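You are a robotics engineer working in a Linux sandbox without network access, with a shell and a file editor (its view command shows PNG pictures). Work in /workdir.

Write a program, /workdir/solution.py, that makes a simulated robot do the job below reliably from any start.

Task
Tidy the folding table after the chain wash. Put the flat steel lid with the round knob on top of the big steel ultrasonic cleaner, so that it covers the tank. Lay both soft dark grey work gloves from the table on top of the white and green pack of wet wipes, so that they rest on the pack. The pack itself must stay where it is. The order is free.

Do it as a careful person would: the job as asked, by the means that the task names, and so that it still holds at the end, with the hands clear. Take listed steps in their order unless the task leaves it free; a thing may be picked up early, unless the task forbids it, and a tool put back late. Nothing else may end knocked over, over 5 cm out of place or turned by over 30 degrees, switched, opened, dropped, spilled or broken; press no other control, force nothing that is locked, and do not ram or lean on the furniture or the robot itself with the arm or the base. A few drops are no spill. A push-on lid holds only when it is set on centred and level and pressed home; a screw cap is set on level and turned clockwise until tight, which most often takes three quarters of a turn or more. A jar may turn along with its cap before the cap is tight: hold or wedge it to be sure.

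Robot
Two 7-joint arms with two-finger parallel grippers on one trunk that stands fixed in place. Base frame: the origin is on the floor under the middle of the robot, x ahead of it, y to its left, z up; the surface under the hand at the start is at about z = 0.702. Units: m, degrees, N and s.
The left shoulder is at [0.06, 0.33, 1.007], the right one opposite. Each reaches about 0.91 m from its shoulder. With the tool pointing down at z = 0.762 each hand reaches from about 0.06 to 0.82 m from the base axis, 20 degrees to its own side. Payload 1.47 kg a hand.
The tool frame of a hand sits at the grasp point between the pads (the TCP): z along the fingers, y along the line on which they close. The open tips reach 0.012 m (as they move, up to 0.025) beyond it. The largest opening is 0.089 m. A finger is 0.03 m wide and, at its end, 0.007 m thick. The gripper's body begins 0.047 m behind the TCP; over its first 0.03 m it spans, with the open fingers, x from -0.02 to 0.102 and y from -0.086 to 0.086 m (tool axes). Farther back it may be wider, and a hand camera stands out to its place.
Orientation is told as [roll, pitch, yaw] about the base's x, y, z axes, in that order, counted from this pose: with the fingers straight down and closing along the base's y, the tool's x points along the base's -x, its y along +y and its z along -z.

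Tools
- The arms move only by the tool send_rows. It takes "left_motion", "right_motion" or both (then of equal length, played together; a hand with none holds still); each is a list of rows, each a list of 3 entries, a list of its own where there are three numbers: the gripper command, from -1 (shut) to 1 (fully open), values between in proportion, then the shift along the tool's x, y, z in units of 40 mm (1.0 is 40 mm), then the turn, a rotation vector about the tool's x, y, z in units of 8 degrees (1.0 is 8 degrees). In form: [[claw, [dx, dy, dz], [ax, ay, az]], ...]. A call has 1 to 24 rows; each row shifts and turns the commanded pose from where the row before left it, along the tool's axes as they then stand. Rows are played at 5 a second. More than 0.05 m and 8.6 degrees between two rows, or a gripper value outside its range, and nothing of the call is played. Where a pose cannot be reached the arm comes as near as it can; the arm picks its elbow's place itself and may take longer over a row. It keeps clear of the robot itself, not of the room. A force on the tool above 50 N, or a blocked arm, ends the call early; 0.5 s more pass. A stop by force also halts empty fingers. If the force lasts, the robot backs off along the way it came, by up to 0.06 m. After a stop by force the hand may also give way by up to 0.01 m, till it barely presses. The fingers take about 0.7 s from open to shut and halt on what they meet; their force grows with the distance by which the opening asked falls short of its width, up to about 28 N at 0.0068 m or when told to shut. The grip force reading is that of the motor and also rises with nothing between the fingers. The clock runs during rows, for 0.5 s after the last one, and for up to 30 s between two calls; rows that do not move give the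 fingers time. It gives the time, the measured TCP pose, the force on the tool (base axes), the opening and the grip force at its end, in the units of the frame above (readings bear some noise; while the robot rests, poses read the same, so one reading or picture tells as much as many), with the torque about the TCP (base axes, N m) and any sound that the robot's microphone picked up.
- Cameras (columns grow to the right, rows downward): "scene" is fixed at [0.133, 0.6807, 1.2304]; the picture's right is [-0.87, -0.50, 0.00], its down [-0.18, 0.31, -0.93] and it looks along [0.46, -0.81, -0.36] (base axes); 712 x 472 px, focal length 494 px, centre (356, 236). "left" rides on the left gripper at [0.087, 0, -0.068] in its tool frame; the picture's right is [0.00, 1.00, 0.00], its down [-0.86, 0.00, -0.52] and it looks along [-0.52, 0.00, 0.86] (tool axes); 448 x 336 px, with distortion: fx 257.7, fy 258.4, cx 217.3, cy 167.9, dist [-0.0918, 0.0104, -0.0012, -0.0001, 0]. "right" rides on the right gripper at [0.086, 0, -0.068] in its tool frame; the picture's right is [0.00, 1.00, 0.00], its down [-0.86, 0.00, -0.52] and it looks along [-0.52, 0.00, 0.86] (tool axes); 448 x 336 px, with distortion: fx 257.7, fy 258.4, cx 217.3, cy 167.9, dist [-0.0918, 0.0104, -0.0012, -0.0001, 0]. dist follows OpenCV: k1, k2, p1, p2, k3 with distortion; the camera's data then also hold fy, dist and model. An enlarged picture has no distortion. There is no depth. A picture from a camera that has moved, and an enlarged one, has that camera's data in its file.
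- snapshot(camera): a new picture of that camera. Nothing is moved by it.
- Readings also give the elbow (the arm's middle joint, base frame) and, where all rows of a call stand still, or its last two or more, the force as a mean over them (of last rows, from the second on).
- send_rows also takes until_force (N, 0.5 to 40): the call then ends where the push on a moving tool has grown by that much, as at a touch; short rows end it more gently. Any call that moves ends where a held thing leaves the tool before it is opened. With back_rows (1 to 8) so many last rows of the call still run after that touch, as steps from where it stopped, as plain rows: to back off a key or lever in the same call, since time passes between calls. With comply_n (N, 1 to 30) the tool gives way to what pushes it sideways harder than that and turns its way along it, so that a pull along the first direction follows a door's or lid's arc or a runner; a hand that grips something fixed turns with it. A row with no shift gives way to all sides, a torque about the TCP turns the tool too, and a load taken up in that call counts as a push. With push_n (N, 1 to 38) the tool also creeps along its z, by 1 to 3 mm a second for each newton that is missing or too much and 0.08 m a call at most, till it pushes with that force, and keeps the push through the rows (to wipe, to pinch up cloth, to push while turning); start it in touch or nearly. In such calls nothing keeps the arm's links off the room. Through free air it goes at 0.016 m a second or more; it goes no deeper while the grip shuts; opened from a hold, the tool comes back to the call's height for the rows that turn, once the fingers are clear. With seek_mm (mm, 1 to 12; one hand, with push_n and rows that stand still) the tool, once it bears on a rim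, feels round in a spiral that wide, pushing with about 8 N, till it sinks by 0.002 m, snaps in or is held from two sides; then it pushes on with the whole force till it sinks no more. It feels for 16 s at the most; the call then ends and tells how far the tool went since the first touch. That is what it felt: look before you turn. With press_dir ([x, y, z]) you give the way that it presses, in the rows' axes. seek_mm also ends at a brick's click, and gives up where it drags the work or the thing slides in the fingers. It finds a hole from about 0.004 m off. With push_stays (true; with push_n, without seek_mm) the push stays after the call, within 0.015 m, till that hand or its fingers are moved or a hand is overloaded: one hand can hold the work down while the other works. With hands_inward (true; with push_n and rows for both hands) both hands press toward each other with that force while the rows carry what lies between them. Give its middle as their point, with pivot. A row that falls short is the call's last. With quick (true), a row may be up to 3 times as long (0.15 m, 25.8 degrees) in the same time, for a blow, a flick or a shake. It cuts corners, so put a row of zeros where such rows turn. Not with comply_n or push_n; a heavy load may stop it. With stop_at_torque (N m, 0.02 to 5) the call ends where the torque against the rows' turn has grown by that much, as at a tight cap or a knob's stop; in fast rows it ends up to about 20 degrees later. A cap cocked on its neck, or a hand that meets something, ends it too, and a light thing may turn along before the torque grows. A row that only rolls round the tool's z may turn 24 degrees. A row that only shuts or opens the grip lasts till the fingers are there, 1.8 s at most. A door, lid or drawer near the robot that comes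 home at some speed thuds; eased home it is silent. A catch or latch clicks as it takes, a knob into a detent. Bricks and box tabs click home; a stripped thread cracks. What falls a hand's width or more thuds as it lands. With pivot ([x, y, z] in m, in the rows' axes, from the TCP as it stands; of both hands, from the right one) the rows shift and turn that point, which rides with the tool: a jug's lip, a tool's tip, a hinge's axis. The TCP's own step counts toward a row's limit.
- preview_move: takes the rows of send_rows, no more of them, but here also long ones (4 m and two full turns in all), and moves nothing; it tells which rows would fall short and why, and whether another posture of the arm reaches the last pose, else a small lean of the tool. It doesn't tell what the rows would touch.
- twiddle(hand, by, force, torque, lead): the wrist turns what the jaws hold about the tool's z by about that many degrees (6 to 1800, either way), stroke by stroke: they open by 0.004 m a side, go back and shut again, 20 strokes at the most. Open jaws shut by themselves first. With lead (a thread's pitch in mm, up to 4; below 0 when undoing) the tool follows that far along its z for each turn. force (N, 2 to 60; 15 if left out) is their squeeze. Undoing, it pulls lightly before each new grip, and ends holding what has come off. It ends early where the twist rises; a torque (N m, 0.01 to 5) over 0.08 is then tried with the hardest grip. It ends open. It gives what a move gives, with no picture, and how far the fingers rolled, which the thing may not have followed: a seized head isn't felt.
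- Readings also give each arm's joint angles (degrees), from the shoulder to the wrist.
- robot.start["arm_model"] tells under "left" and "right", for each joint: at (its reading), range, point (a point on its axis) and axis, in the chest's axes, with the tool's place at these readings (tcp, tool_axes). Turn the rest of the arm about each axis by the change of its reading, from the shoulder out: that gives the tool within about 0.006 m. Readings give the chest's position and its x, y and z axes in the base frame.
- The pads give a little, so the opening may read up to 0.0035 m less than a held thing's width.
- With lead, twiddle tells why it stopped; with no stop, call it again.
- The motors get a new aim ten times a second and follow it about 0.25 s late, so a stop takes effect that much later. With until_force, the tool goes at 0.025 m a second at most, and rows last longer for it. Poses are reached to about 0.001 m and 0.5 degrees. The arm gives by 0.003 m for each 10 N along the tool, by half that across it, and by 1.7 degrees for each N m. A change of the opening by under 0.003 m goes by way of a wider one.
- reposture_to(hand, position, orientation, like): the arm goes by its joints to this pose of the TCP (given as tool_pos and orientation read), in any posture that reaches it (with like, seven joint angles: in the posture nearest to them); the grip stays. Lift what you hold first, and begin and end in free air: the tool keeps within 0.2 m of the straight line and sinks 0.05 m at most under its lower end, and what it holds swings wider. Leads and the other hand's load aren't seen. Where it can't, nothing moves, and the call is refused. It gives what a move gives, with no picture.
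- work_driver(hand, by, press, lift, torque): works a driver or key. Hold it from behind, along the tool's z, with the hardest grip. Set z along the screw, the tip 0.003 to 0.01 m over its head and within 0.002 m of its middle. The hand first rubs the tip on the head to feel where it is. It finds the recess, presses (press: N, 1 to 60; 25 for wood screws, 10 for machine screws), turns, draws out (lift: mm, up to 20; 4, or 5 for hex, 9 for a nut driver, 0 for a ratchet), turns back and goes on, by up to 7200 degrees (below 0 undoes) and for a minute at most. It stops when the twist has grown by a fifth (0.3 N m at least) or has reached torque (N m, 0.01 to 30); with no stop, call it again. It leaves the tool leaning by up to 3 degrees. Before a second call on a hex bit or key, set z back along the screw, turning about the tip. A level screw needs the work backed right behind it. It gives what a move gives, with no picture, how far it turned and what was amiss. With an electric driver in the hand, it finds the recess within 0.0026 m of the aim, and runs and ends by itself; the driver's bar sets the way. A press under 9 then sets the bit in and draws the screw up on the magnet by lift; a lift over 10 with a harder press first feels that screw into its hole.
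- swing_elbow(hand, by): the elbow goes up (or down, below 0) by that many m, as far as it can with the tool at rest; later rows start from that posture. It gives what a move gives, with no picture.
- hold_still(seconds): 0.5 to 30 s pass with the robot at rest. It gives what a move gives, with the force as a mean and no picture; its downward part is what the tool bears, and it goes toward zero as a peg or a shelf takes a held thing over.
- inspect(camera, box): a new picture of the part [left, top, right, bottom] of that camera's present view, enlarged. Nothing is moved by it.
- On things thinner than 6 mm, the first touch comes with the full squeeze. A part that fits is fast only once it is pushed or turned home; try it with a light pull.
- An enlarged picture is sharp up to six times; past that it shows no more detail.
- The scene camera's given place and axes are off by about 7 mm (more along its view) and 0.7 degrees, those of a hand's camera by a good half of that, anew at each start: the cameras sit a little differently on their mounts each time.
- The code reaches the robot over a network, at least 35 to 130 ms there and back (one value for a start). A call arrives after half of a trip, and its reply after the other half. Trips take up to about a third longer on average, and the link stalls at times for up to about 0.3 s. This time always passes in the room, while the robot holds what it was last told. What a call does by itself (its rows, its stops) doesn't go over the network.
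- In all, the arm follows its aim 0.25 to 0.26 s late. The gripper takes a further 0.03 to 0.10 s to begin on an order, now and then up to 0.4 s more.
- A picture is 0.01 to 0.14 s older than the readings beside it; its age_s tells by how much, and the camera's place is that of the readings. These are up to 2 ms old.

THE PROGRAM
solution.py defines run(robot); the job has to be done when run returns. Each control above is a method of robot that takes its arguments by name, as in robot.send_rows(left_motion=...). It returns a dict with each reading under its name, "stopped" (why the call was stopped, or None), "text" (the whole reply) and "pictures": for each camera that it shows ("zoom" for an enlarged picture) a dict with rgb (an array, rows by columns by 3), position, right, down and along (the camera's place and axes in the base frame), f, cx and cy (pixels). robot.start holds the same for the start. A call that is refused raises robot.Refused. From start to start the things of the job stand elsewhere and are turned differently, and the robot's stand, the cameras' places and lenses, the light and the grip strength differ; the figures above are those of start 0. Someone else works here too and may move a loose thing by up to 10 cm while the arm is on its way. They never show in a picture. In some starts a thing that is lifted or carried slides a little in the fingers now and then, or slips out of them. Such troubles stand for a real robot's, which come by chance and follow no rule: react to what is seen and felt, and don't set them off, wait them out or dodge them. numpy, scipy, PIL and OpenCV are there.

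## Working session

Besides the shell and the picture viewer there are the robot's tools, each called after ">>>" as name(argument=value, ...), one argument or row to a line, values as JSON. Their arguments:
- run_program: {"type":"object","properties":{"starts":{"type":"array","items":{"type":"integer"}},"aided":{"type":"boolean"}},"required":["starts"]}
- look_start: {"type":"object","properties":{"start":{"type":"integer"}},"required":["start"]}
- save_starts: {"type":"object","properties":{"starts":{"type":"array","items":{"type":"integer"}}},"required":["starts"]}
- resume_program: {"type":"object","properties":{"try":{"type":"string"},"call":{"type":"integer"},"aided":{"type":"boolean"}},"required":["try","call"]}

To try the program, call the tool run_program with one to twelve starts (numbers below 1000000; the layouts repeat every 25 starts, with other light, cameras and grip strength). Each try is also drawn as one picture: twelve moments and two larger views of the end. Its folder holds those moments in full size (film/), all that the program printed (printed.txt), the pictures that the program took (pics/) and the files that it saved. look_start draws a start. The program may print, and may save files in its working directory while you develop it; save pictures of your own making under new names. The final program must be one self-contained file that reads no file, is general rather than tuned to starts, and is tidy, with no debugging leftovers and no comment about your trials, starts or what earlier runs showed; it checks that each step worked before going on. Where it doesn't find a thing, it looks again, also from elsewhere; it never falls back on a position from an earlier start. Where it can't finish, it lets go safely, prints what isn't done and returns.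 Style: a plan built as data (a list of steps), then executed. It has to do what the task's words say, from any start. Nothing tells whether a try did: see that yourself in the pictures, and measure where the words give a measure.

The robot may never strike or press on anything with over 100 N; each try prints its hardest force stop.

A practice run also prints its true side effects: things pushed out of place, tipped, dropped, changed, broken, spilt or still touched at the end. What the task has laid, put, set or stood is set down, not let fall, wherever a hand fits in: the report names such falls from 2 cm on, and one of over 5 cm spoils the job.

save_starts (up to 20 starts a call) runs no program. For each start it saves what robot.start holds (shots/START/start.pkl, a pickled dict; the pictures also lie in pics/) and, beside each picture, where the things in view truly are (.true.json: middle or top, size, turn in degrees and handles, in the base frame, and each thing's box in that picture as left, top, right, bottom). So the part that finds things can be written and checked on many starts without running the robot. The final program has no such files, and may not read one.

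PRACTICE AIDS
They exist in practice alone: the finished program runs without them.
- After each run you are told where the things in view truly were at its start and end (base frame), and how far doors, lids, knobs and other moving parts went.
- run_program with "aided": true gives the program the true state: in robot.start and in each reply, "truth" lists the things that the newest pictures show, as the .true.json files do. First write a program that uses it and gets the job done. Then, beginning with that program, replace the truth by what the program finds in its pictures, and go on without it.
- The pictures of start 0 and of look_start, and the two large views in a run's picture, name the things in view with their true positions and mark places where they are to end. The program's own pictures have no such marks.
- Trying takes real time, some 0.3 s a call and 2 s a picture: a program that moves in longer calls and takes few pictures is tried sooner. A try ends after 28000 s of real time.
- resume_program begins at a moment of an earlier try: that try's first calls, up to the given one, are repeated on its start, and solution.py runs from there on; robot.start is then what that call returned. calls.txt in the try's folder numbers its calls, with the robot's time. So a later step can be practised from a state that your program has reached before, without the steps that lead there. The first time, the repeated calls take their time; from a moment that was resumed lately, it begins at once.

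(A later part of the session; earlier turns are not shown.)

View /workdir/dev/m.png

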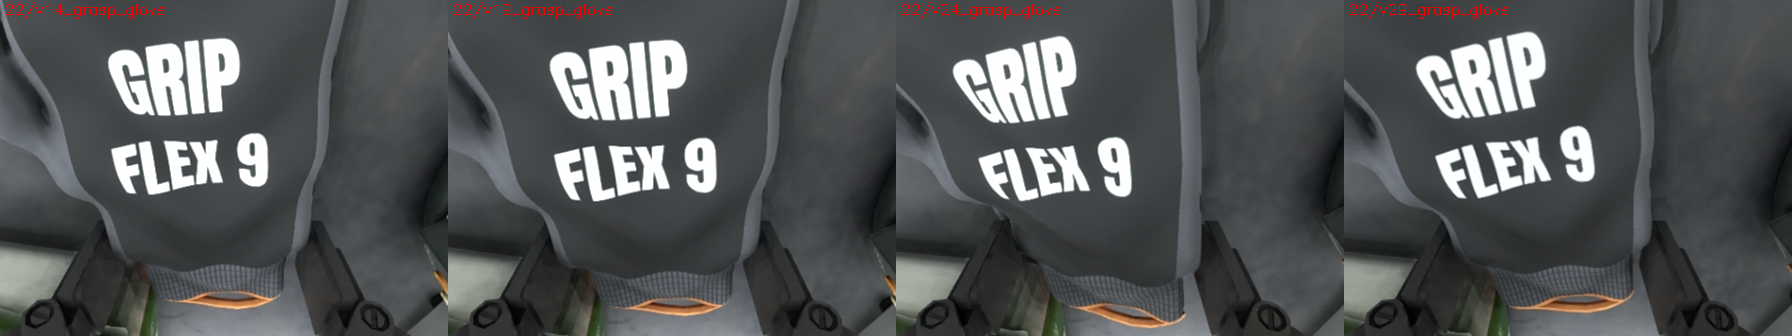

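```bash
cd /workdir/dev; wc -l main.py; sed -n 1,420p main.py
```

```text
1089 main.py
"""Put the steel lid on the ultrasonic cleaner and lay both work gloves on the pack of wipes."""
import math
from collections import namedtuple
from functools import partial
from itertools import product

import cv2
import numpy as np
from scipy.ndimage import map_coordinates
from scipy.optimize import least_squares, minimize
from scipy.spatial.transform import Rotation
from scipy.special import expit

UP = np.array([0.0, 0.0, 1.0])
TABLE_Z = 0.702


# ------------------------------------------------------------------ geometry

def wrap(angle, period=360.0):
    return (angle + period / 2) % period - period / 2


def about_z(angle):
    return Rotation.from_euler("z", angle, degrees=True).as_matrix()


def heading(angle):
    return np.array([math.cos(math.radians(angle)), math.sin(math.radians(angle)), 0.0])


def bearing(vector):
    return math.degrees(math.atan2(vector[1], vector[0]))


def lean(azimuth, tilt):
    """Tool axes with the camera toward `azimuth` and the fingers raised that way by `tilt`."""
    return Rotation.from_euler("yz", [-tilt, azimuth], degrees=True).as_matrix() @ np.diag([1.0, -1.0, -1.0])


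class Pose(namedtuple("Pose", "at axes")):
    """Place and axes of a thing or of a tool."""

    @classmethod
    def level(cls, x, y, z, yaw):
        return cls(np.array([x, y, z], float), about_z(yaw))

    @property
    def yaw(self):
        return bearing(self.axes[:, 0])

    @property
    def slope(self):
        return math.degrees(math.acos(min(1.0, self.axes[2, 2])))

    def out(self, points):
        return self.at + np.asarray(points) @ self.axes.T

    def into(self, points):
        return (np.asarray(points) - self.at) @ self.axes

    def carrying(self, inner):
        return Pose(self.out(inner.at), self.axes @ inner.axes)

    def inverse(self):
        return Pose(self.into(np.zeros(3)), self.axes.T)

    def nudged(self, step):
        """Shifted by step[:3] and turned by the rotation vector step[3:], in base axes."""
        return Pose(self.at + step[:3], Rotation.from_rotvec(step[3:]).as_matrix() @ self.axes)

    def shifted(self, shift):
        return Pose(self.at + shift, self.axes)


# ------------------------------------------------------------------- gripper

FULL_OPENING = 0.0887


def tip_reach(opening):
    """How far the finger tips reach beyond the TCP; they swing on a parallel linkage."""
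    return math.sqrt(0.055 ** 2 - (opening / 2 - 0.0088) ** 2) - 0.030


def finger_points(opening, side):
    """Points along the edges of one finger and its linkage, in tool axes."""
    tip, inner = tip_reach(opening), opening / 2
    profile = np.array([(inner, tip), (inner + 0.007, tip), (inner + 0.036, tip - 0.061),
                        (max(inner + 0.042, 0.06), -0.07), (inner, -0.07), (inner, tip)])
    outline = np.linspace(profile[:-1], profile[1:], 8, endpoint=False).reshape(-1, 2)
    return np.array([(x, side * y, z) for x in (-0.015, 0.015) for y, z in outline])


def hand_points(opening):
    """Points on the skin of fingers, camera, gripper body and wrist, in tool axes."""
    slabs = [(-0.02, 0.02, 0.04, -0.047), (0.07, 0.102, 0.02, -0.047), (0.02, 0.102, 0.02, -0.08),
             (-0.07, 0.02, 0.03, -0.082), (-0.07, 0.07, 0.045, -0.14),
             (-0.055, 0.055, 0.055, -0.2), (-0.055, 0.055, 0.055, -0.28)]
    body = [(x, y, z) for back, front, half, z in slabs
            for x in np.linspace(back, front, 5) for y in np.linspace(-half, half, 5)]
    return np.vstack([finger_points(opening, -1), finger_points(opening, 1), body])


# -------------------------------------------------------------------- vision

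class View:
    """One picture of a hand camera. `mount` is that camera's shift and turn on its seat."""

    def __init__(self, picture, tool, opening, mount):
        self.rgb = np.asarray(picture["rgb"], np.float32)
        self.grey = cv2.GaussianBlur(self.rgb.mean(axis=2), (0, 0), 0.6)
        self.camera = Pose(np.array(picture["position"]),
                           np.array([picture["right"], picture["down"], picture["along"]]).T)
        self.focal = np.array([picture["f"], picture["fy"]])
        self.centre = np.array([picture["cx"], picture["cy"]])
        self.dist = np.array(picture["dist"])
        self.mount = mount
        self.clear = np.ones(self.grey.shape, np.uint8)
        for side in (-1, 1):
            outline = cv2.convexHull(self.pixels(tool.out(finger_points(opening, side))).astype(np.int32))
            cv2.fillConvexPoly(self.clear, outline, 0)
        self.clear = cv2.erode(self.clear, np.ones((13, 13), np.uint8))
        self.clear[:2] = self.clear[-2:] = self.clear[:, :2] = self.clear[:, -2:] = 0

    def pixels(self, points, mount=None):
        mount = self.mount if mount is None else mount
        local = self.camera.into(points) - mount[:3]
        local = local - np.cross(mount[3:], local)
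        x, y = np.moveaxis(np.clip(local[..., :2] / np.maximum(local[..., 2:], 1e-3), -1.5, 1.5), -1, 0)
        k1, k2, p1, p2, k3 = self.dist
        r2 = x * x + y * y
        radial = 1 + r2 * (k1 + r2 * (k2 + r2 * k3))
        bent = [x * radial + 2 * p1 * x * y + p2 * (r2 + 2 * x * x),
                y * radial + p1 * (r2 + 2 * y * y) + 2 * p2 * x * y]
        return self.centre + self.focal * np.stack(bent, axis=-1)

    @property
    def eye(self):
        return self.camera.out(self.mount[:3])

    def middle(self, z):
        """The point at height z in the middle of what the fingers leave free of the picture."""
        ray = self.camera.axes @ [0, -0.15, 1]
        return self.eye + ray * (z - self.eye[2]) / ray[2]

    def shows(self, pixels):
        return map_coordinates(self.clear, [pixels[..., 1], pixels[..., 0]], order=0) > 0

    def plan(self, centre, half, cell):
        """The level plane through `centre` as seen from above: colours, where it is seen, and its points."""
        steps = np.arange(-half, half + cell / 2, cell)
        points = centre + np.stack(np.broadcast_arrays(steps[:, None], steps[None, :], 0.0), axis=-1)
        pixels = self.pixels(points).astype(np.float32)
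        blur = 0.4 * cell * self.focal[0] / np.linalg.norm(centre - self.eye)
        source = cv2.GaussianBlur(self.rgb, (0, 0), blur)
        return cv2.remap(source, pixels, None, cv2.INTER_LINEAR), self.shows(pixels), points


def rectangle(length, width, z, sign, corner=0.02):
    """Edge points (x, y, z, outward normal, sign) of a rectangle; sign is that of the brightness step outward."""
    rows = []
    for side in (-1, 1):
        for t in np.linspace(-1, 1, int(length / 0.008)) * (length / 2 - corner):
            rows.append((t, side * width / 2, z, 0, side, 0, sign))
        for t in np.linspace(-1, 1, int(width / 0.008)) * (width / 2 - corner):
            rows.append((side * length / 2, t, z, side, 0, 0, sign))
    return np.array(rows)


def oval(half_x, half_y, z, sign):
    turn = np.linspace(0, 2 * np.pi, 48, endpoint=False)
    normals = np.column_stack([half_y * np.cos(turn), half_x * np.sin(turn), 0 * turn])
    normals /= np.linalg.norm(normals, axis=1, keepdims=True)
    return np.column_stack([half_x * np.cos(turn), half_y * np.sin(turn), z + 0 * turn, normals, sign + 0 * turn])


def match_stamp(layers, cell, stamp, angles):
    """Slide and turn a stamp over the layers of a plan; give the best score and its angle at every place.

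    stamp(angle) gives the stamp's points and their weights, one column for each layer.
    """
    scores = []
    for angle in angles:
        spots, weights = stamp(angle)
        cells = np.round(spots[:, :2] / cell).astype(int)
        radius = np.abs(cells).max(axis=0)
        kernel = np.zeros((*(2 * radius + 1), len(layers)), np.float32)
        np.add.at(kernel, tuple((cells + radius).T), weights)
        scores.append(sum(cv2.filter2D(layer.astype(np.float32), -1, kernel[..., k], borderType=cv2.BORDER_CONSTANT)
                          for k, layer in enumerate(layers)))
    return np.max(scores, axis=0), np.asarray(angles)[np.argmax(scores, axis=0)]


def best_match(points, scores, angles):
    peak = np.unravel_index(scores.argmax(), scores.shape)
    return float(scores[peak]), Pose.level(*points[peak], angles[peak])


def match_outline(view, edges, centre, half):
    """Rough pose of a level outline at the height of `centre`."""
    cell = 0.004
    rgb, seen, points = view.plan(centre, half, cell)
    grey = cv2.GaussianBlur(np.log(rgb.mean(axis=2) + 30), (0, 0), 0.7)
    gx, gy = np.gradient(grey)
    scale = seen / (np.hypot(gx, gy) + 0.04)

    def stamp(angle):
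        turn = about_z(angle).T
        return edges[:, :3] @ turn, (edges[:, 3:6] @ turn)[:, :2] * edges[:, 6:] / len(edges)

    return best_match(points, *match_stamp([gx * scale, gy * scale], cell, stamp, np.arange(0, 180, 2.5)))


Found = namedtuple("Found", "spots pixels normals expected")


def find_edges(view, edges, pose, span, mount=None):
    """Look up to `span` pixels to each side of an outline for the real edges."""
    pixels = view.pixels(pose.out(edges[:, :3]), mount)
    along = view.pixels(pose.out(edges[:, :3] + 1e-3 * np.cross(UP, edges[:, 3:6])), mount) - pixels
    outward = view.pixels(pose.out(edges[:, :3] + 1e-3 * edges[:, 3:6]), mount) - pixels
    along /= np.linalg.norm(along, axis=1, keepdims=True) + 1e-9
    normals = along[:, ::-1] * [1, -1]
    normals *= np.sign(np.sum(normals * outward, axis=1, keepdims=True))
    offsets = np.arange(-span - 1, span + 1.01, 0.25)
    track = pixels[:, None] + offsets[None, :, None] * normals[:, None]
    profile = sum(map_coordinates(view.grey, (track + s * along[:, None])[..., ::-1].transpose(2, 0, 1),
                                  order=1, mode="nearest") for s in (-1, 0, 1)) / 3
    step = (profile[:, 6:] - profile[:, :-6]) / 1.5 * edges[:, 6:]
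    offsets = offsets[3:-3]
    crest = np.zeros(step.shape, bool)
    crest[:, 1:-1] = (step[:, 1:-1] >= step[:, :-2]) & (step[:, 1:-1] > step[:, 2:]) & (step[:, 1:-1] > 3)
    merit = crest * np.sqrt(np.abs(step)) * np.exp(-0.5 * (offsets / span) ** 2)
    pick = merit.argmax(axis=1)
    seen = view.shows(pixels)
    good = seen & (merit.max(axis=1) > 0)
    return Found(edges[good, :3], (pixels + offsets[pick, None] * normals)[good], normals[good], int(seen.sum()))


def misfit(view, found, pose, mount=None):
    return np.sum((view.pixels(pose.out(found.spots), mount) - found.pixels) * found.normals, axis=1)


def support(view, edges, pose):
    """The share of the visible outline that lies on real edges, and the share of the outline that is visible."""
    slack = max(1.0, 0.001 * view.focal[0] / np.linalg.norm(pose.at - view.eye))
    found = find_edges(view, edges, pose, 2 * slack)
    return np.sum(np.abs(misfit(view, found, pose)) < slack) / max(found.expected, 1), found.expected / len(edges)


MOUNT_SPREAD = np.array([0.003, 0.003, 0.004, 0.006, 0.006, 0.006])
# How far a pose may be from its guess: shift in m, then turn in rad.
LEVEL = np.array([0.02, 0.02, 0.0005, 0.002, 0.002, 0.1])
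FREE = np.array([0.03, 0.03, 0.03, 0.2, 0.2, 0.2])
NEAR = np.array([0.003, 0.003, 0.001, 0.005, 0.005, 0.03])
HELD = np.array([0.002, 0.002, 0.002, 0.05, 0.05, 0.05])
KNOWN = np.array([0.0003, 0.0003, 0.0003, 0.002, 0.002, 0.002])


def fit_outline(views, edges, guess, spread=LEVEL, slack=0.008, calibrate=False):
    """Fit an outline to the edges in all views; with `calibrate` the camera's mount is fitted too."""
    mount = views[0].mount
    state = np.r_[np.zeros(6), mount / MOUNT_SPREAD] if calibrate else np.zeros(6)

    def unpack(values):
        return guess.nudged(values[:6] * spread), values[6:] * MOUNT_SPREAD if calibrate else mount

    for share in (1.0, 0.6, 0.35, 0.2):
        pose, seat = unpack(state)
        spans = [max(2.0, share * slack * view.focal[0] / np.linalg.norm(pose.at - view.eye)) for view in views]
        found = [find_edges(view, edges, pose, span, seat) for view, span in zip(views, spans)]

        def residuals(values):
            trial, trial_seat = unpack(values)
            parts = [values]
            for view, edge, span in zip(views, found, spans):
                scaled = misfit(view, edge, trial, trial_seat) / (0.3 * span)
                parts.append(0.15 * span * np.sign(scaled) * np.sqrt(np.log1p(scaled ** 2)))
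            return np.concatenate(parts)

        state = least_squares(residuals, state, max_nfev=15).x
    return unpack(state)


# ------------------------------------------------------------ the known things

FLANGE_EDGES = np.vstack([rectangle(0.3265, 0.1712, 0, -1), rectangle(0.292, 0.142, 0, 1)])
DOME_EDGES = oval(0.0265, 0.0355, -0.008, 1)
LID_EDGES = np.vstack([FLANGE_EDGES, DOME_EDGES])
LID_Z = TABLE_Z + 0.0092                    # flange of the lid as it lies on the table
KNOB = np.array([0, 0, 0.016])              # head of the knob, from the flange
KNOB_WIDTH = 0.0235
RIM_EDGES = np.vstack([rectangle(0.326, 0.180, 0, -1), rectangle(0.290, 0.143, 0, 1, corner=0.025)])
RIM_Z = TABLE_Z + 0.262
PACK_Z = TABLE_Z + 0.090                    # top of the pack's flap
PACK_HALF = np.array([0.125, 0.075])
POT_Z = TABLE_Z + 0.110                     # top of the cream pot that stands beside the gloves
CUFF_WIDTH = 0.069
CUFF_TO_PRINT = 0.1005
LEAST_LIKENESS = 0.64
GLOVE_THICKNESS = 0.0165


def grid(half_x, half_y, cell):
    x, y = np.meshgrid(np.arange(-half_x, half_x + 1e-6, cell), np.arange(-half_y, half_y + 1e-6, cell))
    return np.column_stack([x.ravel(), y.ravel(), np.zeros(x.size)])


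def balanced(inside):
    """Stamp weights that give 0 on an even surface and 1 on a perfect match."""
    return np.where(inside, 0.5 / inside.sum(), -0.5 / (~inside).sum())[:, None]


def turned(spots, weights, angle):
    return spots @ about_z(angle).T, weights


def match_pack(view, centre, half):
    """The pack shows a green flap and a green band on white."""
    cell = 0.003
    rgb, seen, points = view.plan(np.r_[centre[:2], PACK_Z], half, cell)
    red, green, blue = np.moveaxis(rgb, -1, 0)
    is_green = (green > 1.12 * red) & (green > 1.25 * blue) & (green > 70)
    is_white = rgb.min(axis=2) > 165
    spots = grid(0.111, 0.066, cell)
    painted = np.all(np.abs(spots[:, :2] - [0.0085, 0.0105]) < [0.057, 0.039], axis=1) | (spots[:, 0] > 0.084)
    weights = balanced(painted)
    return best_match(points, *match_stamp([seen * (is_green * 1.0 - is_white)], cell,
                                           partial(turned, spots, weights), np.arange(-180, 180, 3.0)))


def match_pot(view, centre, half):
    """The pot shows a cream ring round a steel bowl."""
    cell = 0.002
    rgb, seen, points = view.plan(np.r_[centre[:2], POT_Z], half, cell)
    red, green, blue = np.moveaxis(rgb, -1, 0)
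    is_cream = (green > 1.08 * blue) & (red > 0.97 * green) & (red < 1.18 * green) & (red > 130)
    spots = grid(0.086, 0.086, cell)
    radius = np.linalg.norm(spots, axis=1)
    ring = (radius > 0.062) & (radius < 0.086)
    return best_match(points, *match_stamp([seen * (2.0 * is_cream - 1)], cell,
                                           partial(turned, spots[ring], balanced(radius[ring] > 0.074)), [0.0]))


def print_stamp():
    """A disc of points on a glove's back, with weights of zero mean and unit length that are high on the words."""
    words = [(-0.0209, -0.0043, -0.0089, 0.0226), (-0.0209, -0.0043, -0.0237, -0.0145),
             (0.0054, 0.0218, -0.0153, 0.0153)]
    spots = grid(0.033, 0.033, 0.001)
    spots = spots[np.linalg.norm(spots, axis=1) < 0.033]
    x, y = spots[:, 0], spots[:, 1]
    ink = sum(expit(np.array([x - x0, x1 - x, y - y0, y1 - y]) / 0.0008).prod(axis=0) for x0, x1, y0, y1 in words)
    ink -= ink.mean()
    return spots, ink / np.linalg.norm(ink)


PRINT_SPOTS, PRINT_WEIGHTS = print_stamp()
FAINT = 12.0 ** 2 * len(PRINT_SPOTS)        # contrast below which a likeness means nothing


def sample_print(view, glove):
    """The brightness at the stamp's points. A glove's pose is that of its print, with x toward the fingers."""
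    return map_coordinates(view.grey, view.pixels(glove.out(PRINT_SPOTS)).T[::-1], order=1, mode="nearest")


def likeness(view, glove):
    grey = sample_print(view, glove)
    return grey @ PRINT_WEIGHTS / math.sqrt(grey.var() * len(grey) + FAINT)


def shows_print(view, glove, least):
    """Whether two bright lines of like brightness stand on dark cloth there."""
    grey, inked = sample_print(view, glove), PRINT_WEIGHTS > PRINT_WEIGHTS.max() / 2
    ground = np.percentile(grey[~inked], 70)
    dim, bright = sorted(grey[inked & (side * PRINT_SPOTS[:, 0] > 0)].mean() for side in (-1, 1))
    return ground < 0.75 * dim and dim - ground > 0.5 * (bright - ground) and likeness(view, glove) > least


def fit_print(views, guess, tilting=False):
    """The pose near `guess` at which the print suits all views best."""
    ray = (guess.at - views[-1].eye) / (guess.at[2] - views[-1].eye[2])
    moves = np.zeros((6, 6))
    moves[:3, :3] = [[0.002, 0, 0], [0, 0.002, 0], 0.01 * ray]
    moves[3:, 3:] = [[0, 0, 0.08], [0, 0.2, 0], [0.2, 0, 0]]
    moves = moves if tilting else moves[:4]
    simplex = np.vstack([np.zeros(len(moves)), np.eye(len(moves))])
    best = minimize(lambda values: -sum(likeness(view, guess.nudged(values @ moves)) for view in views), simplex[0],
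                    method="Nelder-Mead", options={"initial_simplex": simplex, "xatol": 0.03, "fatol": 2e-4})
    return guess.nudged(best.x @ moves)


def match_gloves(view):
    """All gloves that show their print, the highest first."""
    cell, found = 0.002, []
    for z in TABLE_Z + 0.025, PACK_Z + 0.015:
        rgb, seen, points = view.plan(view.middle(z), min(0.45, view.eye[2] - z), cell)
        grey = rgb.mean(axis=2)
        total, squares = (match_stamp([layer], cell, partial(turned, PRINT_SPOTS, 1.0), [0])[0]
                          for layer in (grey, grey ** 2))
        scores, angles = match_stamp([grey], cell, partial(turned, PRINT_SPOTS, PRINT_WEIGHTS[:, None]),
                                     np.arange(-180, 180, 10.0))
        scores *= seen / np.sqrt(np.abs(squares - total ** 2 / len(PRINT_SPOTS)) + FAINT)
        for _ in range(8):
            rough = best_match(points, scores, angles)[1]
            scores[np.linalg.norm(points - rough.at, axis=2) < 0.03] = 0
            if shows_print(view, rough, 0.45):
                found.append(fit_print([view], rough))
    gloves = []
    for glove in sorted(found, key=lambda glove: -likeness(view, glove)):
        apart = [np.linalg.norm(np.cross(glove.at - view.eye, other.at - view.eye))
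                 / np.linalg.norm(other.at - view.eye) for other in gloves]
        plausible = TABLE_Z < glove.at[2] < PACK_Z + 0.06 and min(apart, default=1) > 0.035
        if plausible and shows_print(view, glove, LEAST_LIKENESS):
            gloves.append(glove)
    return sorted(gloves, key=lambda glove: -glove.at[2])


def match_trim(view, cuff):
    """Centre a cuff's pose on its orange trim; None where the trim does not show."""
```

```bash
cd /workdir/dev; sed -n 420,800p main.py
```

```text
    """Centre a cuff's pose on its orange trim; None where the trim does not show."""
    rgb, seen, points = view.plan(cuff.at, 0.06, 0.001)
    red, green, blue = np.moveaxis(rgb, -1, 0)
    hue = (green - blue) / np.maximum(red - blue, 1)
    local = cuff.into(points[seen & (red > 1.4 * blue) & (red > blue + 40) & (hue > 0.2) & (hue < 0.68)])
    middle = np.zeros(3)
    for depth in 0.015, 0.007:
        trim = local[np.all(np.abs(local - middle)[:, :2] < [depth, 0.048], axis=1)]
        if len(trim) < 100:
            return None
        middle[0] = np.median(trim[:, 0])
    low, high = np.percentile(trim[:, 1], [2, 98])
    if high - low < 0.6 * CUFF_WIDTH:
        return None
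    middle[1] = np.clip(0, *sorted([low + CUFF_WIDTH / 2, high - CUFF_WIDTH / 2]))
    return Pose(cuff.out(middle), cuff.axes)


def is_lid(view, pose, least=0.6):
    """Whether both the flange and the dome under the knob show where `pose` has them."""
    flange, share = support(view, FLANGE_EDGES, pose)
    return flange > least and share > 0.15 and support(view, DOME_EDGES, pose)[0] > 0.3


def spot_lid(view):
    """The lid on the table, on the cleaner, or resting on something between the two."""
    for z in LID_Z, RIM_Z, LID_Z + 0.04, PACK_Z + 0.01:
        if view.eye[2] > z + 0.15:
            rough = match_outline(view, FLANGE_EDGES, view.middle(z), 0.4)[1]
            for slack in 0.01, 0.03:
                pose = fit_outline([view], LID_EDGES, rough, FREE, slack)[0]
                if is_lid(view, pose) and support(view, FLANGE_EDGES, pose)[1] > 0.6:
                    return pose
    return None


def spot_rim(view):
    rough = match_outline(view, RIM_EDGES, view.middle(RIM_Z), 0.35)[1]
    pose = fit_outline([view], RIM_EDGES, rough)[0]
    good, share = support(view, RIM_EDGES, pose)
    return pose if good > 0.5 and share > 0.6 else None


def spot_pack(view):
    score, pose = match_pack(view, view.middle(PACK_Z), 0.38)
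    return pose if score > 0.6 else None


def spot_pot(view):
    score, pose = match_pot(view, view.middle(POT_Z), 0.3)
    return pose if score > 0.45 else None


# ---------------------------------------------------------------------- arms

class Trouble(Exception):
    """A step did not go as planned."""


class Arm:
    def __init__(self, robot, side):
        self.robot, self.side = robot, side
        self.sign = 1 if side == "left" else -1
        self.shoulder = np.array([0.06, 0.33 * self.sign, 1.007])
        self.parking = Pose(np.array([0.33, 0.4 * self.sign, 1.13]), lean(0, 15))
        self.reading = robot.start
        self.opening = FULL_OPENING
        self.mount = np.zeros(6)
        self.let_go()

    def let_go(self):
        self.taken_from, self.load = None, np.empty((0, 3))

    @property
    def pose(self):
        turn = Rotation.from_euler("xyz", self.reading[self.side + "_orientation"], degrees=True)
        return Pose(np.array(self.reading[self.side + "_tool_pos"]), turn.as_matrix() @ np.diag([-1.0, 1.0, -1.0]))

    @property
    def width(self):
        return self.reading[self.side + "_gripper_width"]

    def is_parked(self):
        return np.linalg.norm(self.pose.at - self.parking.at) < 0.02

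    def azimuth(self, pose):
        """The camera's bearing, counted the way round that this wrist can turn from its rest."""
        return wrap(pose.yaw + 20 * self.sign) - 20 * self.sign

    def twist(self, pose):
        return abs(self.azimuth(pose) - bearing(pose.at - self.shoulder))

    def reaches(self, pose):
        x, y, z = pose.into(self.shoulder)
        return math.hypot(z + 0.247, math.hypot(x, y) - 0.076) < 0.632

    def path(self, goals, step=0.04):
        """Poses, one for each row, that lead through the goals."""
        poses, start = [], self.pose
        for goal in goals:
            first, turn = self.azimuth(start), self.azimuth(goal) - self.azimuth(start)
            tilt = about_z(-first) @ start.axes
            swing = Rotation.from_matrix(about_z(-first - turn) @ goal.axes @ tilt.T).as_rotvec(degrees=True)
            count = math.ceil(max(np.linalg.norm(goal.at - start.at) / step, math.hypot(turn, *swing) / 7, 1))
            for t in np.arange(1, count + 1) / count:
                axes = about_z(first + t * turn) @ Rotation.from_rotvec(t * swing, degrees=True).as_matrix() @ tilt
                poses.append(Pose(start.at + t * (goal.at - start.at), axes))
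            start = goal
        return poses

    def play(self, poses, openings=None, **options):
        """Send poses as rows; tell whether they ended at a touch that was asked for."""
        openings = [self.opening] * len(poses) if openings is None else openings
        self.opening = openings[-1]
        for first in range(0, len(poses), 24):
            rows, here = [], self.pose
            for pose, opening in zip(poses[first:first + 24], openings[first:]):
                step = here.inverse().carrying(pose)
                turn = Rotation.from_matrix(step.axes).as_rotvec(degrees=True)
                rows.append([2 * opening / FULL_OPENING - 1, (step.at / 0.04).tolist(), (turn / 8).tolist()])
                here = pose
            try:
                self.reading = self.robot.send_rows(**{self.side + "_motion": rows}, **options)
            except self.robot.Refused as refusal:
                raise Trouble(f"a move was refused: {refusal}") from refusal
            stopped = self.reading["stopped"]
            if stopped and "as much as was asked" in stopped:
                return True
            if stopped:
                raise Trouble(stopped)
        return False

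    def move(self, *goals, step=0.04):
        self.play(self.path(goals, step))
        if np.linalg.norm(self.pose.at - goals[-1].at) > 0.012:
            raise Trouble(f"the {self.side} hand fell short of its goal")

    def feel(self, goal, force=4.0, step=0.003):
        """Creep toward a goal; tell whether something was touched on the way."""
        return self.play(self.path([goal], step), until_force=force)

    def grip(self, opening):
        self.play([self.pose] * 4, [opening] * 4)

    def rest(self, seconds):
        self.reading = self.robot.hold_still(seconds=seconds)

    def look(self):
        picture = self.robot.snapshot(camera=self.side)["pictures"][self.side]
        return View(picture, self.pose, self.width, self.mount)


class Block(namedtuple("Block", "top half radius")):
    """An upright obstacle: the pose of its top, half its sides, and a radius added all round."""

    def gap(self, points):
        local = self.top.into(points)
        beyond = np.abs(local[..., :2]) - self.half
        aside = np.linalg.norm(np.maximum(beyond, 0), axis=-1) + np.minimum(beyond.max(axis=-1), 0) - self.radius
        above = local[..., 2]
        return np.min(np.hypot(np.maximum(aside, 0), np.maximum(above, 0)) + np.minimum(np.maximum(aside, above), 0))


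def routes(start, goal):
    """Ways from one pose to another, the shortest and lowest first."""
    yield [goal]
    for z in sorted([start.at[2], goal.at[2], *np.arange(0.86, 1.2, 0.06)]):
        up, over = (pose.shifted(max(0.0, z - pose.at[2]) * UP) for pose in (start, goal))
        inboard = np.array([0.36, (start.at[1] + goal.at[1]) / 2, z])
        yield [over, goal]
        yield [up, over, goal]
        yield [up, Pose(inboard, goal.axes), over, goal]
        yield [up, Pose(inboard, start.axes), Pose(inboard, goal.axes), over, goal]


# ------------------------------------------------------------------- the job

CAMERA = np.array([0.087, 0, -0.068])
LOOKOUTS = {"left": [(0.5, 0.15), (0.65, 0.3), (0.4, -0.05), (0.4, 0.35), (0.6, -0.05)],
            "right": [(0.5, -0.35), (0.5, -0.05), (0.7, -0.35), (0.35, -0.45), (0.7, 0.0)]}
KNOB_OPENING = 0.055
CUFF_OPENING = 0.086
CUFF_DEPTH = 0.029                          # from the trim to where the fingers take the cuff
CUFF_LEEWAY = [(0, 0), (0, -0.004), (0, 0.004), *product((-5, 5), (0, -0.003, 0.003)), (-10, 0), (10, 0)]
LID_LOAD = grid(0.163, 0.086, 0.0407) - 0.009 * UP
GLOVE_LOAD = np.array([(x, y, -drop * x) for x in (0.1, 0.2) for y in (-0.045, 0.045) for drop in (0, 0.55)])


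class Job:
    """The steps of the job, and what they have found out about the table."""

    def __init__(self, robot):
        self.left, self.right = Arm(robot, "left"), Arm(robot, "right")
        self.rim = self.pack = self.pot = None
        self.lid = self.seat = self.held_lid = None
        self.glove = self.cuff = None
        self.laid = []
        self.blocked_grips = []
        self.dig = 0.0                      # how much deeper than usual the finger tips go beside a cuff

    # Getting about

    def obstacles(self):
        blocks = []
        if self.rim:
            blocks.append(Block(self.rim, (0.165, 0.09), 0))
        if self.pack:
            blocks.append(Block(self.pack.shifted(-0.005 * UP), PACK_HALF, 0))
        if self.pot:
            blocks += [Block(self.pot.shifted(rise * UP), (0, 0), radius)
                       for rise, radius in ((-0.025, 0.108), (0.01, 0.094), (0.3, 0.055))]
        return blocks + [Block(glove, (0.115, 0.045), 0) for glove in self.laid]

    def gap(self, poses, body):
        """The least distance between the obstacles and a body, given in tool axes, at any of the poses."""
        points = np.vstack([pose.out(body) for pose in poses])
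        return min([1.0] + [block.gap(points) for block in self.obstacles()])

    def travel(self, arm, goal, step=0.04):
        """Go to a pose by the lowest route that keeps hand and load clear."""
        start = arm.pose
        body = np.vstack([hand_points(max(arm.opening, arm.width)), arm.load])
        at_ends = self.gap([start, goal], body) - 0.002
        best = (min(0.005, at_ends), None)
        for route in routes(start, goal):
            if all(map(arm.reaches, route[:-1])):
                gap = self.gap(arm.path(route, 0.015), body)
                if gap > best[0]:
                    best = (gap, route)
                if gap > min(0.025, at_ends):
                    break
        if best[1] is None:
            raise Trouble(f"there is no clear way for the {arm.side} hand")
        arm.move(*best[1], step=step)

    def look_at(self, arm, target, azimuth=0.0, distance=0.42, tilt=21):
        """Take a picture of a place, from straight above it or as near to that as the arm gets."""
        sight = np.array([-math.sin(math.radians(21)), 0, math.cos(math.radians(21))])
        for turn, extra in product((0, -25, 25, -50, 50), range(0, 35, 5)):
            axes = lean(azimuth + turn, tilt + extra)
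            pose = Pose(target - axes @ (CAMERA + distance * sight), axes)
            if arm.reaches(pose) and arm.twist(pose) < 150 and self.gap([pose], hand_points(FULL_OPENING)) > 0.02:
                arm.opening = FULL_OPENING
                self.travel(arm, pose)
                return arm.look()
        raise Trouble(f"the {arm.side} camera cannot get a view")

    def search(self, arm, spot, name, z, near=()):
        """Look for a thing from where the hand is, then from one lookout after another."""
        found = spot(arm.look())
        for place in [*near, *LOOKOUTS[arm.side]]:
            if found is None:
                found = spot(self.look_at(arm, np.r_[place[:2], z], distance=0.45, tilt=21 + 80 * (z - TABLE_Z)))
        if found is None:
            raise Trouble(f"{name} is nowhere to be seen")
        return found

    def park(self, arm):
        arm.opening = FULL_OPENING
        self.travel(arm, arm.parking)

    def recover(self, arm):
        """Set down what the hand still holds where it came from, let go and rise."""
        arm.rest(1.5)
        if arm.taken_from and arm.width > 0.002:
            if np.linalg.norm((arm.pose.at - arm.taken_from.at)[:2]) > 0.02:
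                self.travel(arm, arm.taken_from.shifted(0.1 * UP), step=0.03)
            arm.move(arm.taken_from.shifted(min(0.02, arm.pose.at[2] - arm.taken_from.at[2]) * UP), step=0.02)
            arm.feel(arm.taken_from)
        arm.let_go()
        if arm.opening < KNOB_OPENING:
            arm.grip(CUFF_OPENING if arm is self.left else KNOB_OPENING)
        rise = min(0.12, 1.05 - arm.pose.at[2])
        if rise > 0:
            arm.move(arm.pose.shifted(rise * UP), step=0.02)

    # Taking stock

    def find_pack(self):
        self.pack = self.search(self.left, spot_pack, "the pack of wipes", PACK_Z)

    def calibrate_right_camera(self):
        """The lid, seen from three sides, shows how the camera sits on its mount."""
        lid = self.search(self.right, spot_lid, "the lid", LID_Z)
        views = [self.look_at(self.right, lid.at, azimuth, tilt=tilt) for azimuth, tilt in ((130, 5), (50, 15), (-30, 30))]
        lid, mount = fit_outline(views, LID_EDGES, lid._replace(at=np.r_[lid.at[:2], LID_Z], axes=about_z(lid.yaw)),
                                 slack=0.014, calibrate=True)
        for view in views:
            view.mount = mount
        if not all(is_lid(view, lid, 0.75) for view in views):
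            raise Trouble("the views of the lid do not agree")
        self.lid, self.right.mount = lid, mount

    def find_cleaner(self):
        ahead = [(0.72, 0.0), (0.72, -0.15), (0.72, 0.15)]
        self.rim = self.search(self.right, spot_rim, "the cleaner", RIM_Z, ahead)
        rim = spot_rim(self.view_of_tank(self.right))
        if rim is None or np.linalg.norm(rim.at - self.rim.at) > 0.015:
            self.rim = None
            raise Trouble("the views of the cleaner do not agree")
        self.rim = rim

    def view_of_tank(self, arm):
        return self.look_at(arm, self.rim.at, -15 * arm.sign, 0.31, 42)

    def calibrate_left_camera(self):
        """The top of the cleaner, whose place the right camera has measured, does the same for the left camera."""
        covered = self.lid is not None and np.linalg.norm(self.lid.at - self.rim.at) < 0.02
        edges, known = (LID_EDGES, self.lid) if covered else (RIM_EDGES, self.rim)
        views = [self.look_at(self.left, known.at, azimuth, 0.33, 42) for azimuth in (-45, 5)]
        known, mount = fit_outline(views, edges, known, KNOWN, slack=0.014, calibrate=True)
        for view in views:
            view.mount = mount
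        if not all(support(view, edges, known)[0] > 0.6 for view in views):
            raise Trouble("the left camera does not see the cleaner where the right one did")
        self.left.mount = mount

    def find_pot(self):
        rough = self.search(self.left, spot_pot, "the pot", POT_Z, [self.rim.at + [-0.1, 0.25, 0]])
        self.pot = rough
        self.pot = spot_pot(self.look_at(self.left, rough.at, 0, 0.36, 40)) or rough

    # The lid

    def seats(self):
        return [Pose.level(*self.rim.at + 0.001 * UP, self.rim.yaw + turn) for turn in (0, 180)]

    def find_lid(self):
        rough = self.search(self.right, spot_lid, "the lid", LID_Z, [self.lid.at] if self.lid else [])
        on_cleaner = rough.at[2] > RIM_Z - 0.05
        view = self.view_of_tank(self.right) if on_cleaner else self.look_at(self.right, rough.at, 0, 0.38)
        self.lid = self.follow_lid(view, rough, FREE, 0.012)

    @staticmethod
    def follow_lid(view, expected, spread, slack=0.008):
        lid = fit_outline([view], LID_EDGES, expected, spread, slack)[0]
        if not is_lid(view, lid):
            raise Trouble("the lid is not where it was")
        return lid

    def choose_knob_grip(self):
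        """The most upright grip, in the lid's axes, with which the hand reaches both the lid and the cleaner."""
        arm, options = self.right, []
        for turn, seat in product(range(0, 360, 5), self.seats()):
            for tilt in range(16, 48, 2):
                grip = Pose(KNOB + 0.012 * UP - 0.004 * heading(turn), lean(turn, tilt))
                take, put = self.lid.carrying(grip), seat.carrying(grip)
                if max(arm.twist(take), arm.twist(put)) > 140:
                    break
                if all(arm.reaches(end.shifted(rise * UP)) for end in (put, take) for rise in (0.06, 0)):
                    crowding = max(0.0, 0.025 - self.gap([take], hand_points(KNOB_OPENING)))
                    options.append((tilt + 0.15 * arm.twist(take) + 0.03 * arm.twist(put) + 1500 * crowding, grip, seat))
                    break
        if not options:
            raise Trouble("the lid is out of reach")
        return min(options, key=lambda option: option[0])[1:]

    def grasp_lid(self):
        arm = self.right
        grip, self.seat = self.choose_knob_grip()
        arm.opening = KNOB_OPENING
        self.travel(arm, self.lid.carrying(grip).shifted(0.06 * UP))
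        self.lid = self.follow_lid(arm.look(), self.lid, NEAR)
        grasp = self.lid.carrying(grip)
        arm.move(grasp.shifted(0.035 * UP), step=0.02)
        arm.feel(grasp)
        self.lid = self.follow_lid(arm.look(), self.lid, NEAR)
        if np.linalg.norm(self.lid.carrying(grip).at - arm.pose.at) > 0.005:
            raise Trouble("the fingers are not round the knob")
        arm.grip(0)
        self.check_knob_held()
        self.held_lid = arm.pose.inverse().carrying(self.lid)
        arm.taken_from, arm.load = arm.pose, self.held_lid.out(LID_LOAD)

    def check_knob_held(self):
        if abs(self.right.width - KNOB_WIDTH) > 0.007:
            raise Trouble("the knob is not between the fingers")

    def place_for_hand(self, rise):
        """See how the lid now sits in the fingers; give the hand's pose that holds it `rise` above its seat."""
        self.check_knob_held()
```

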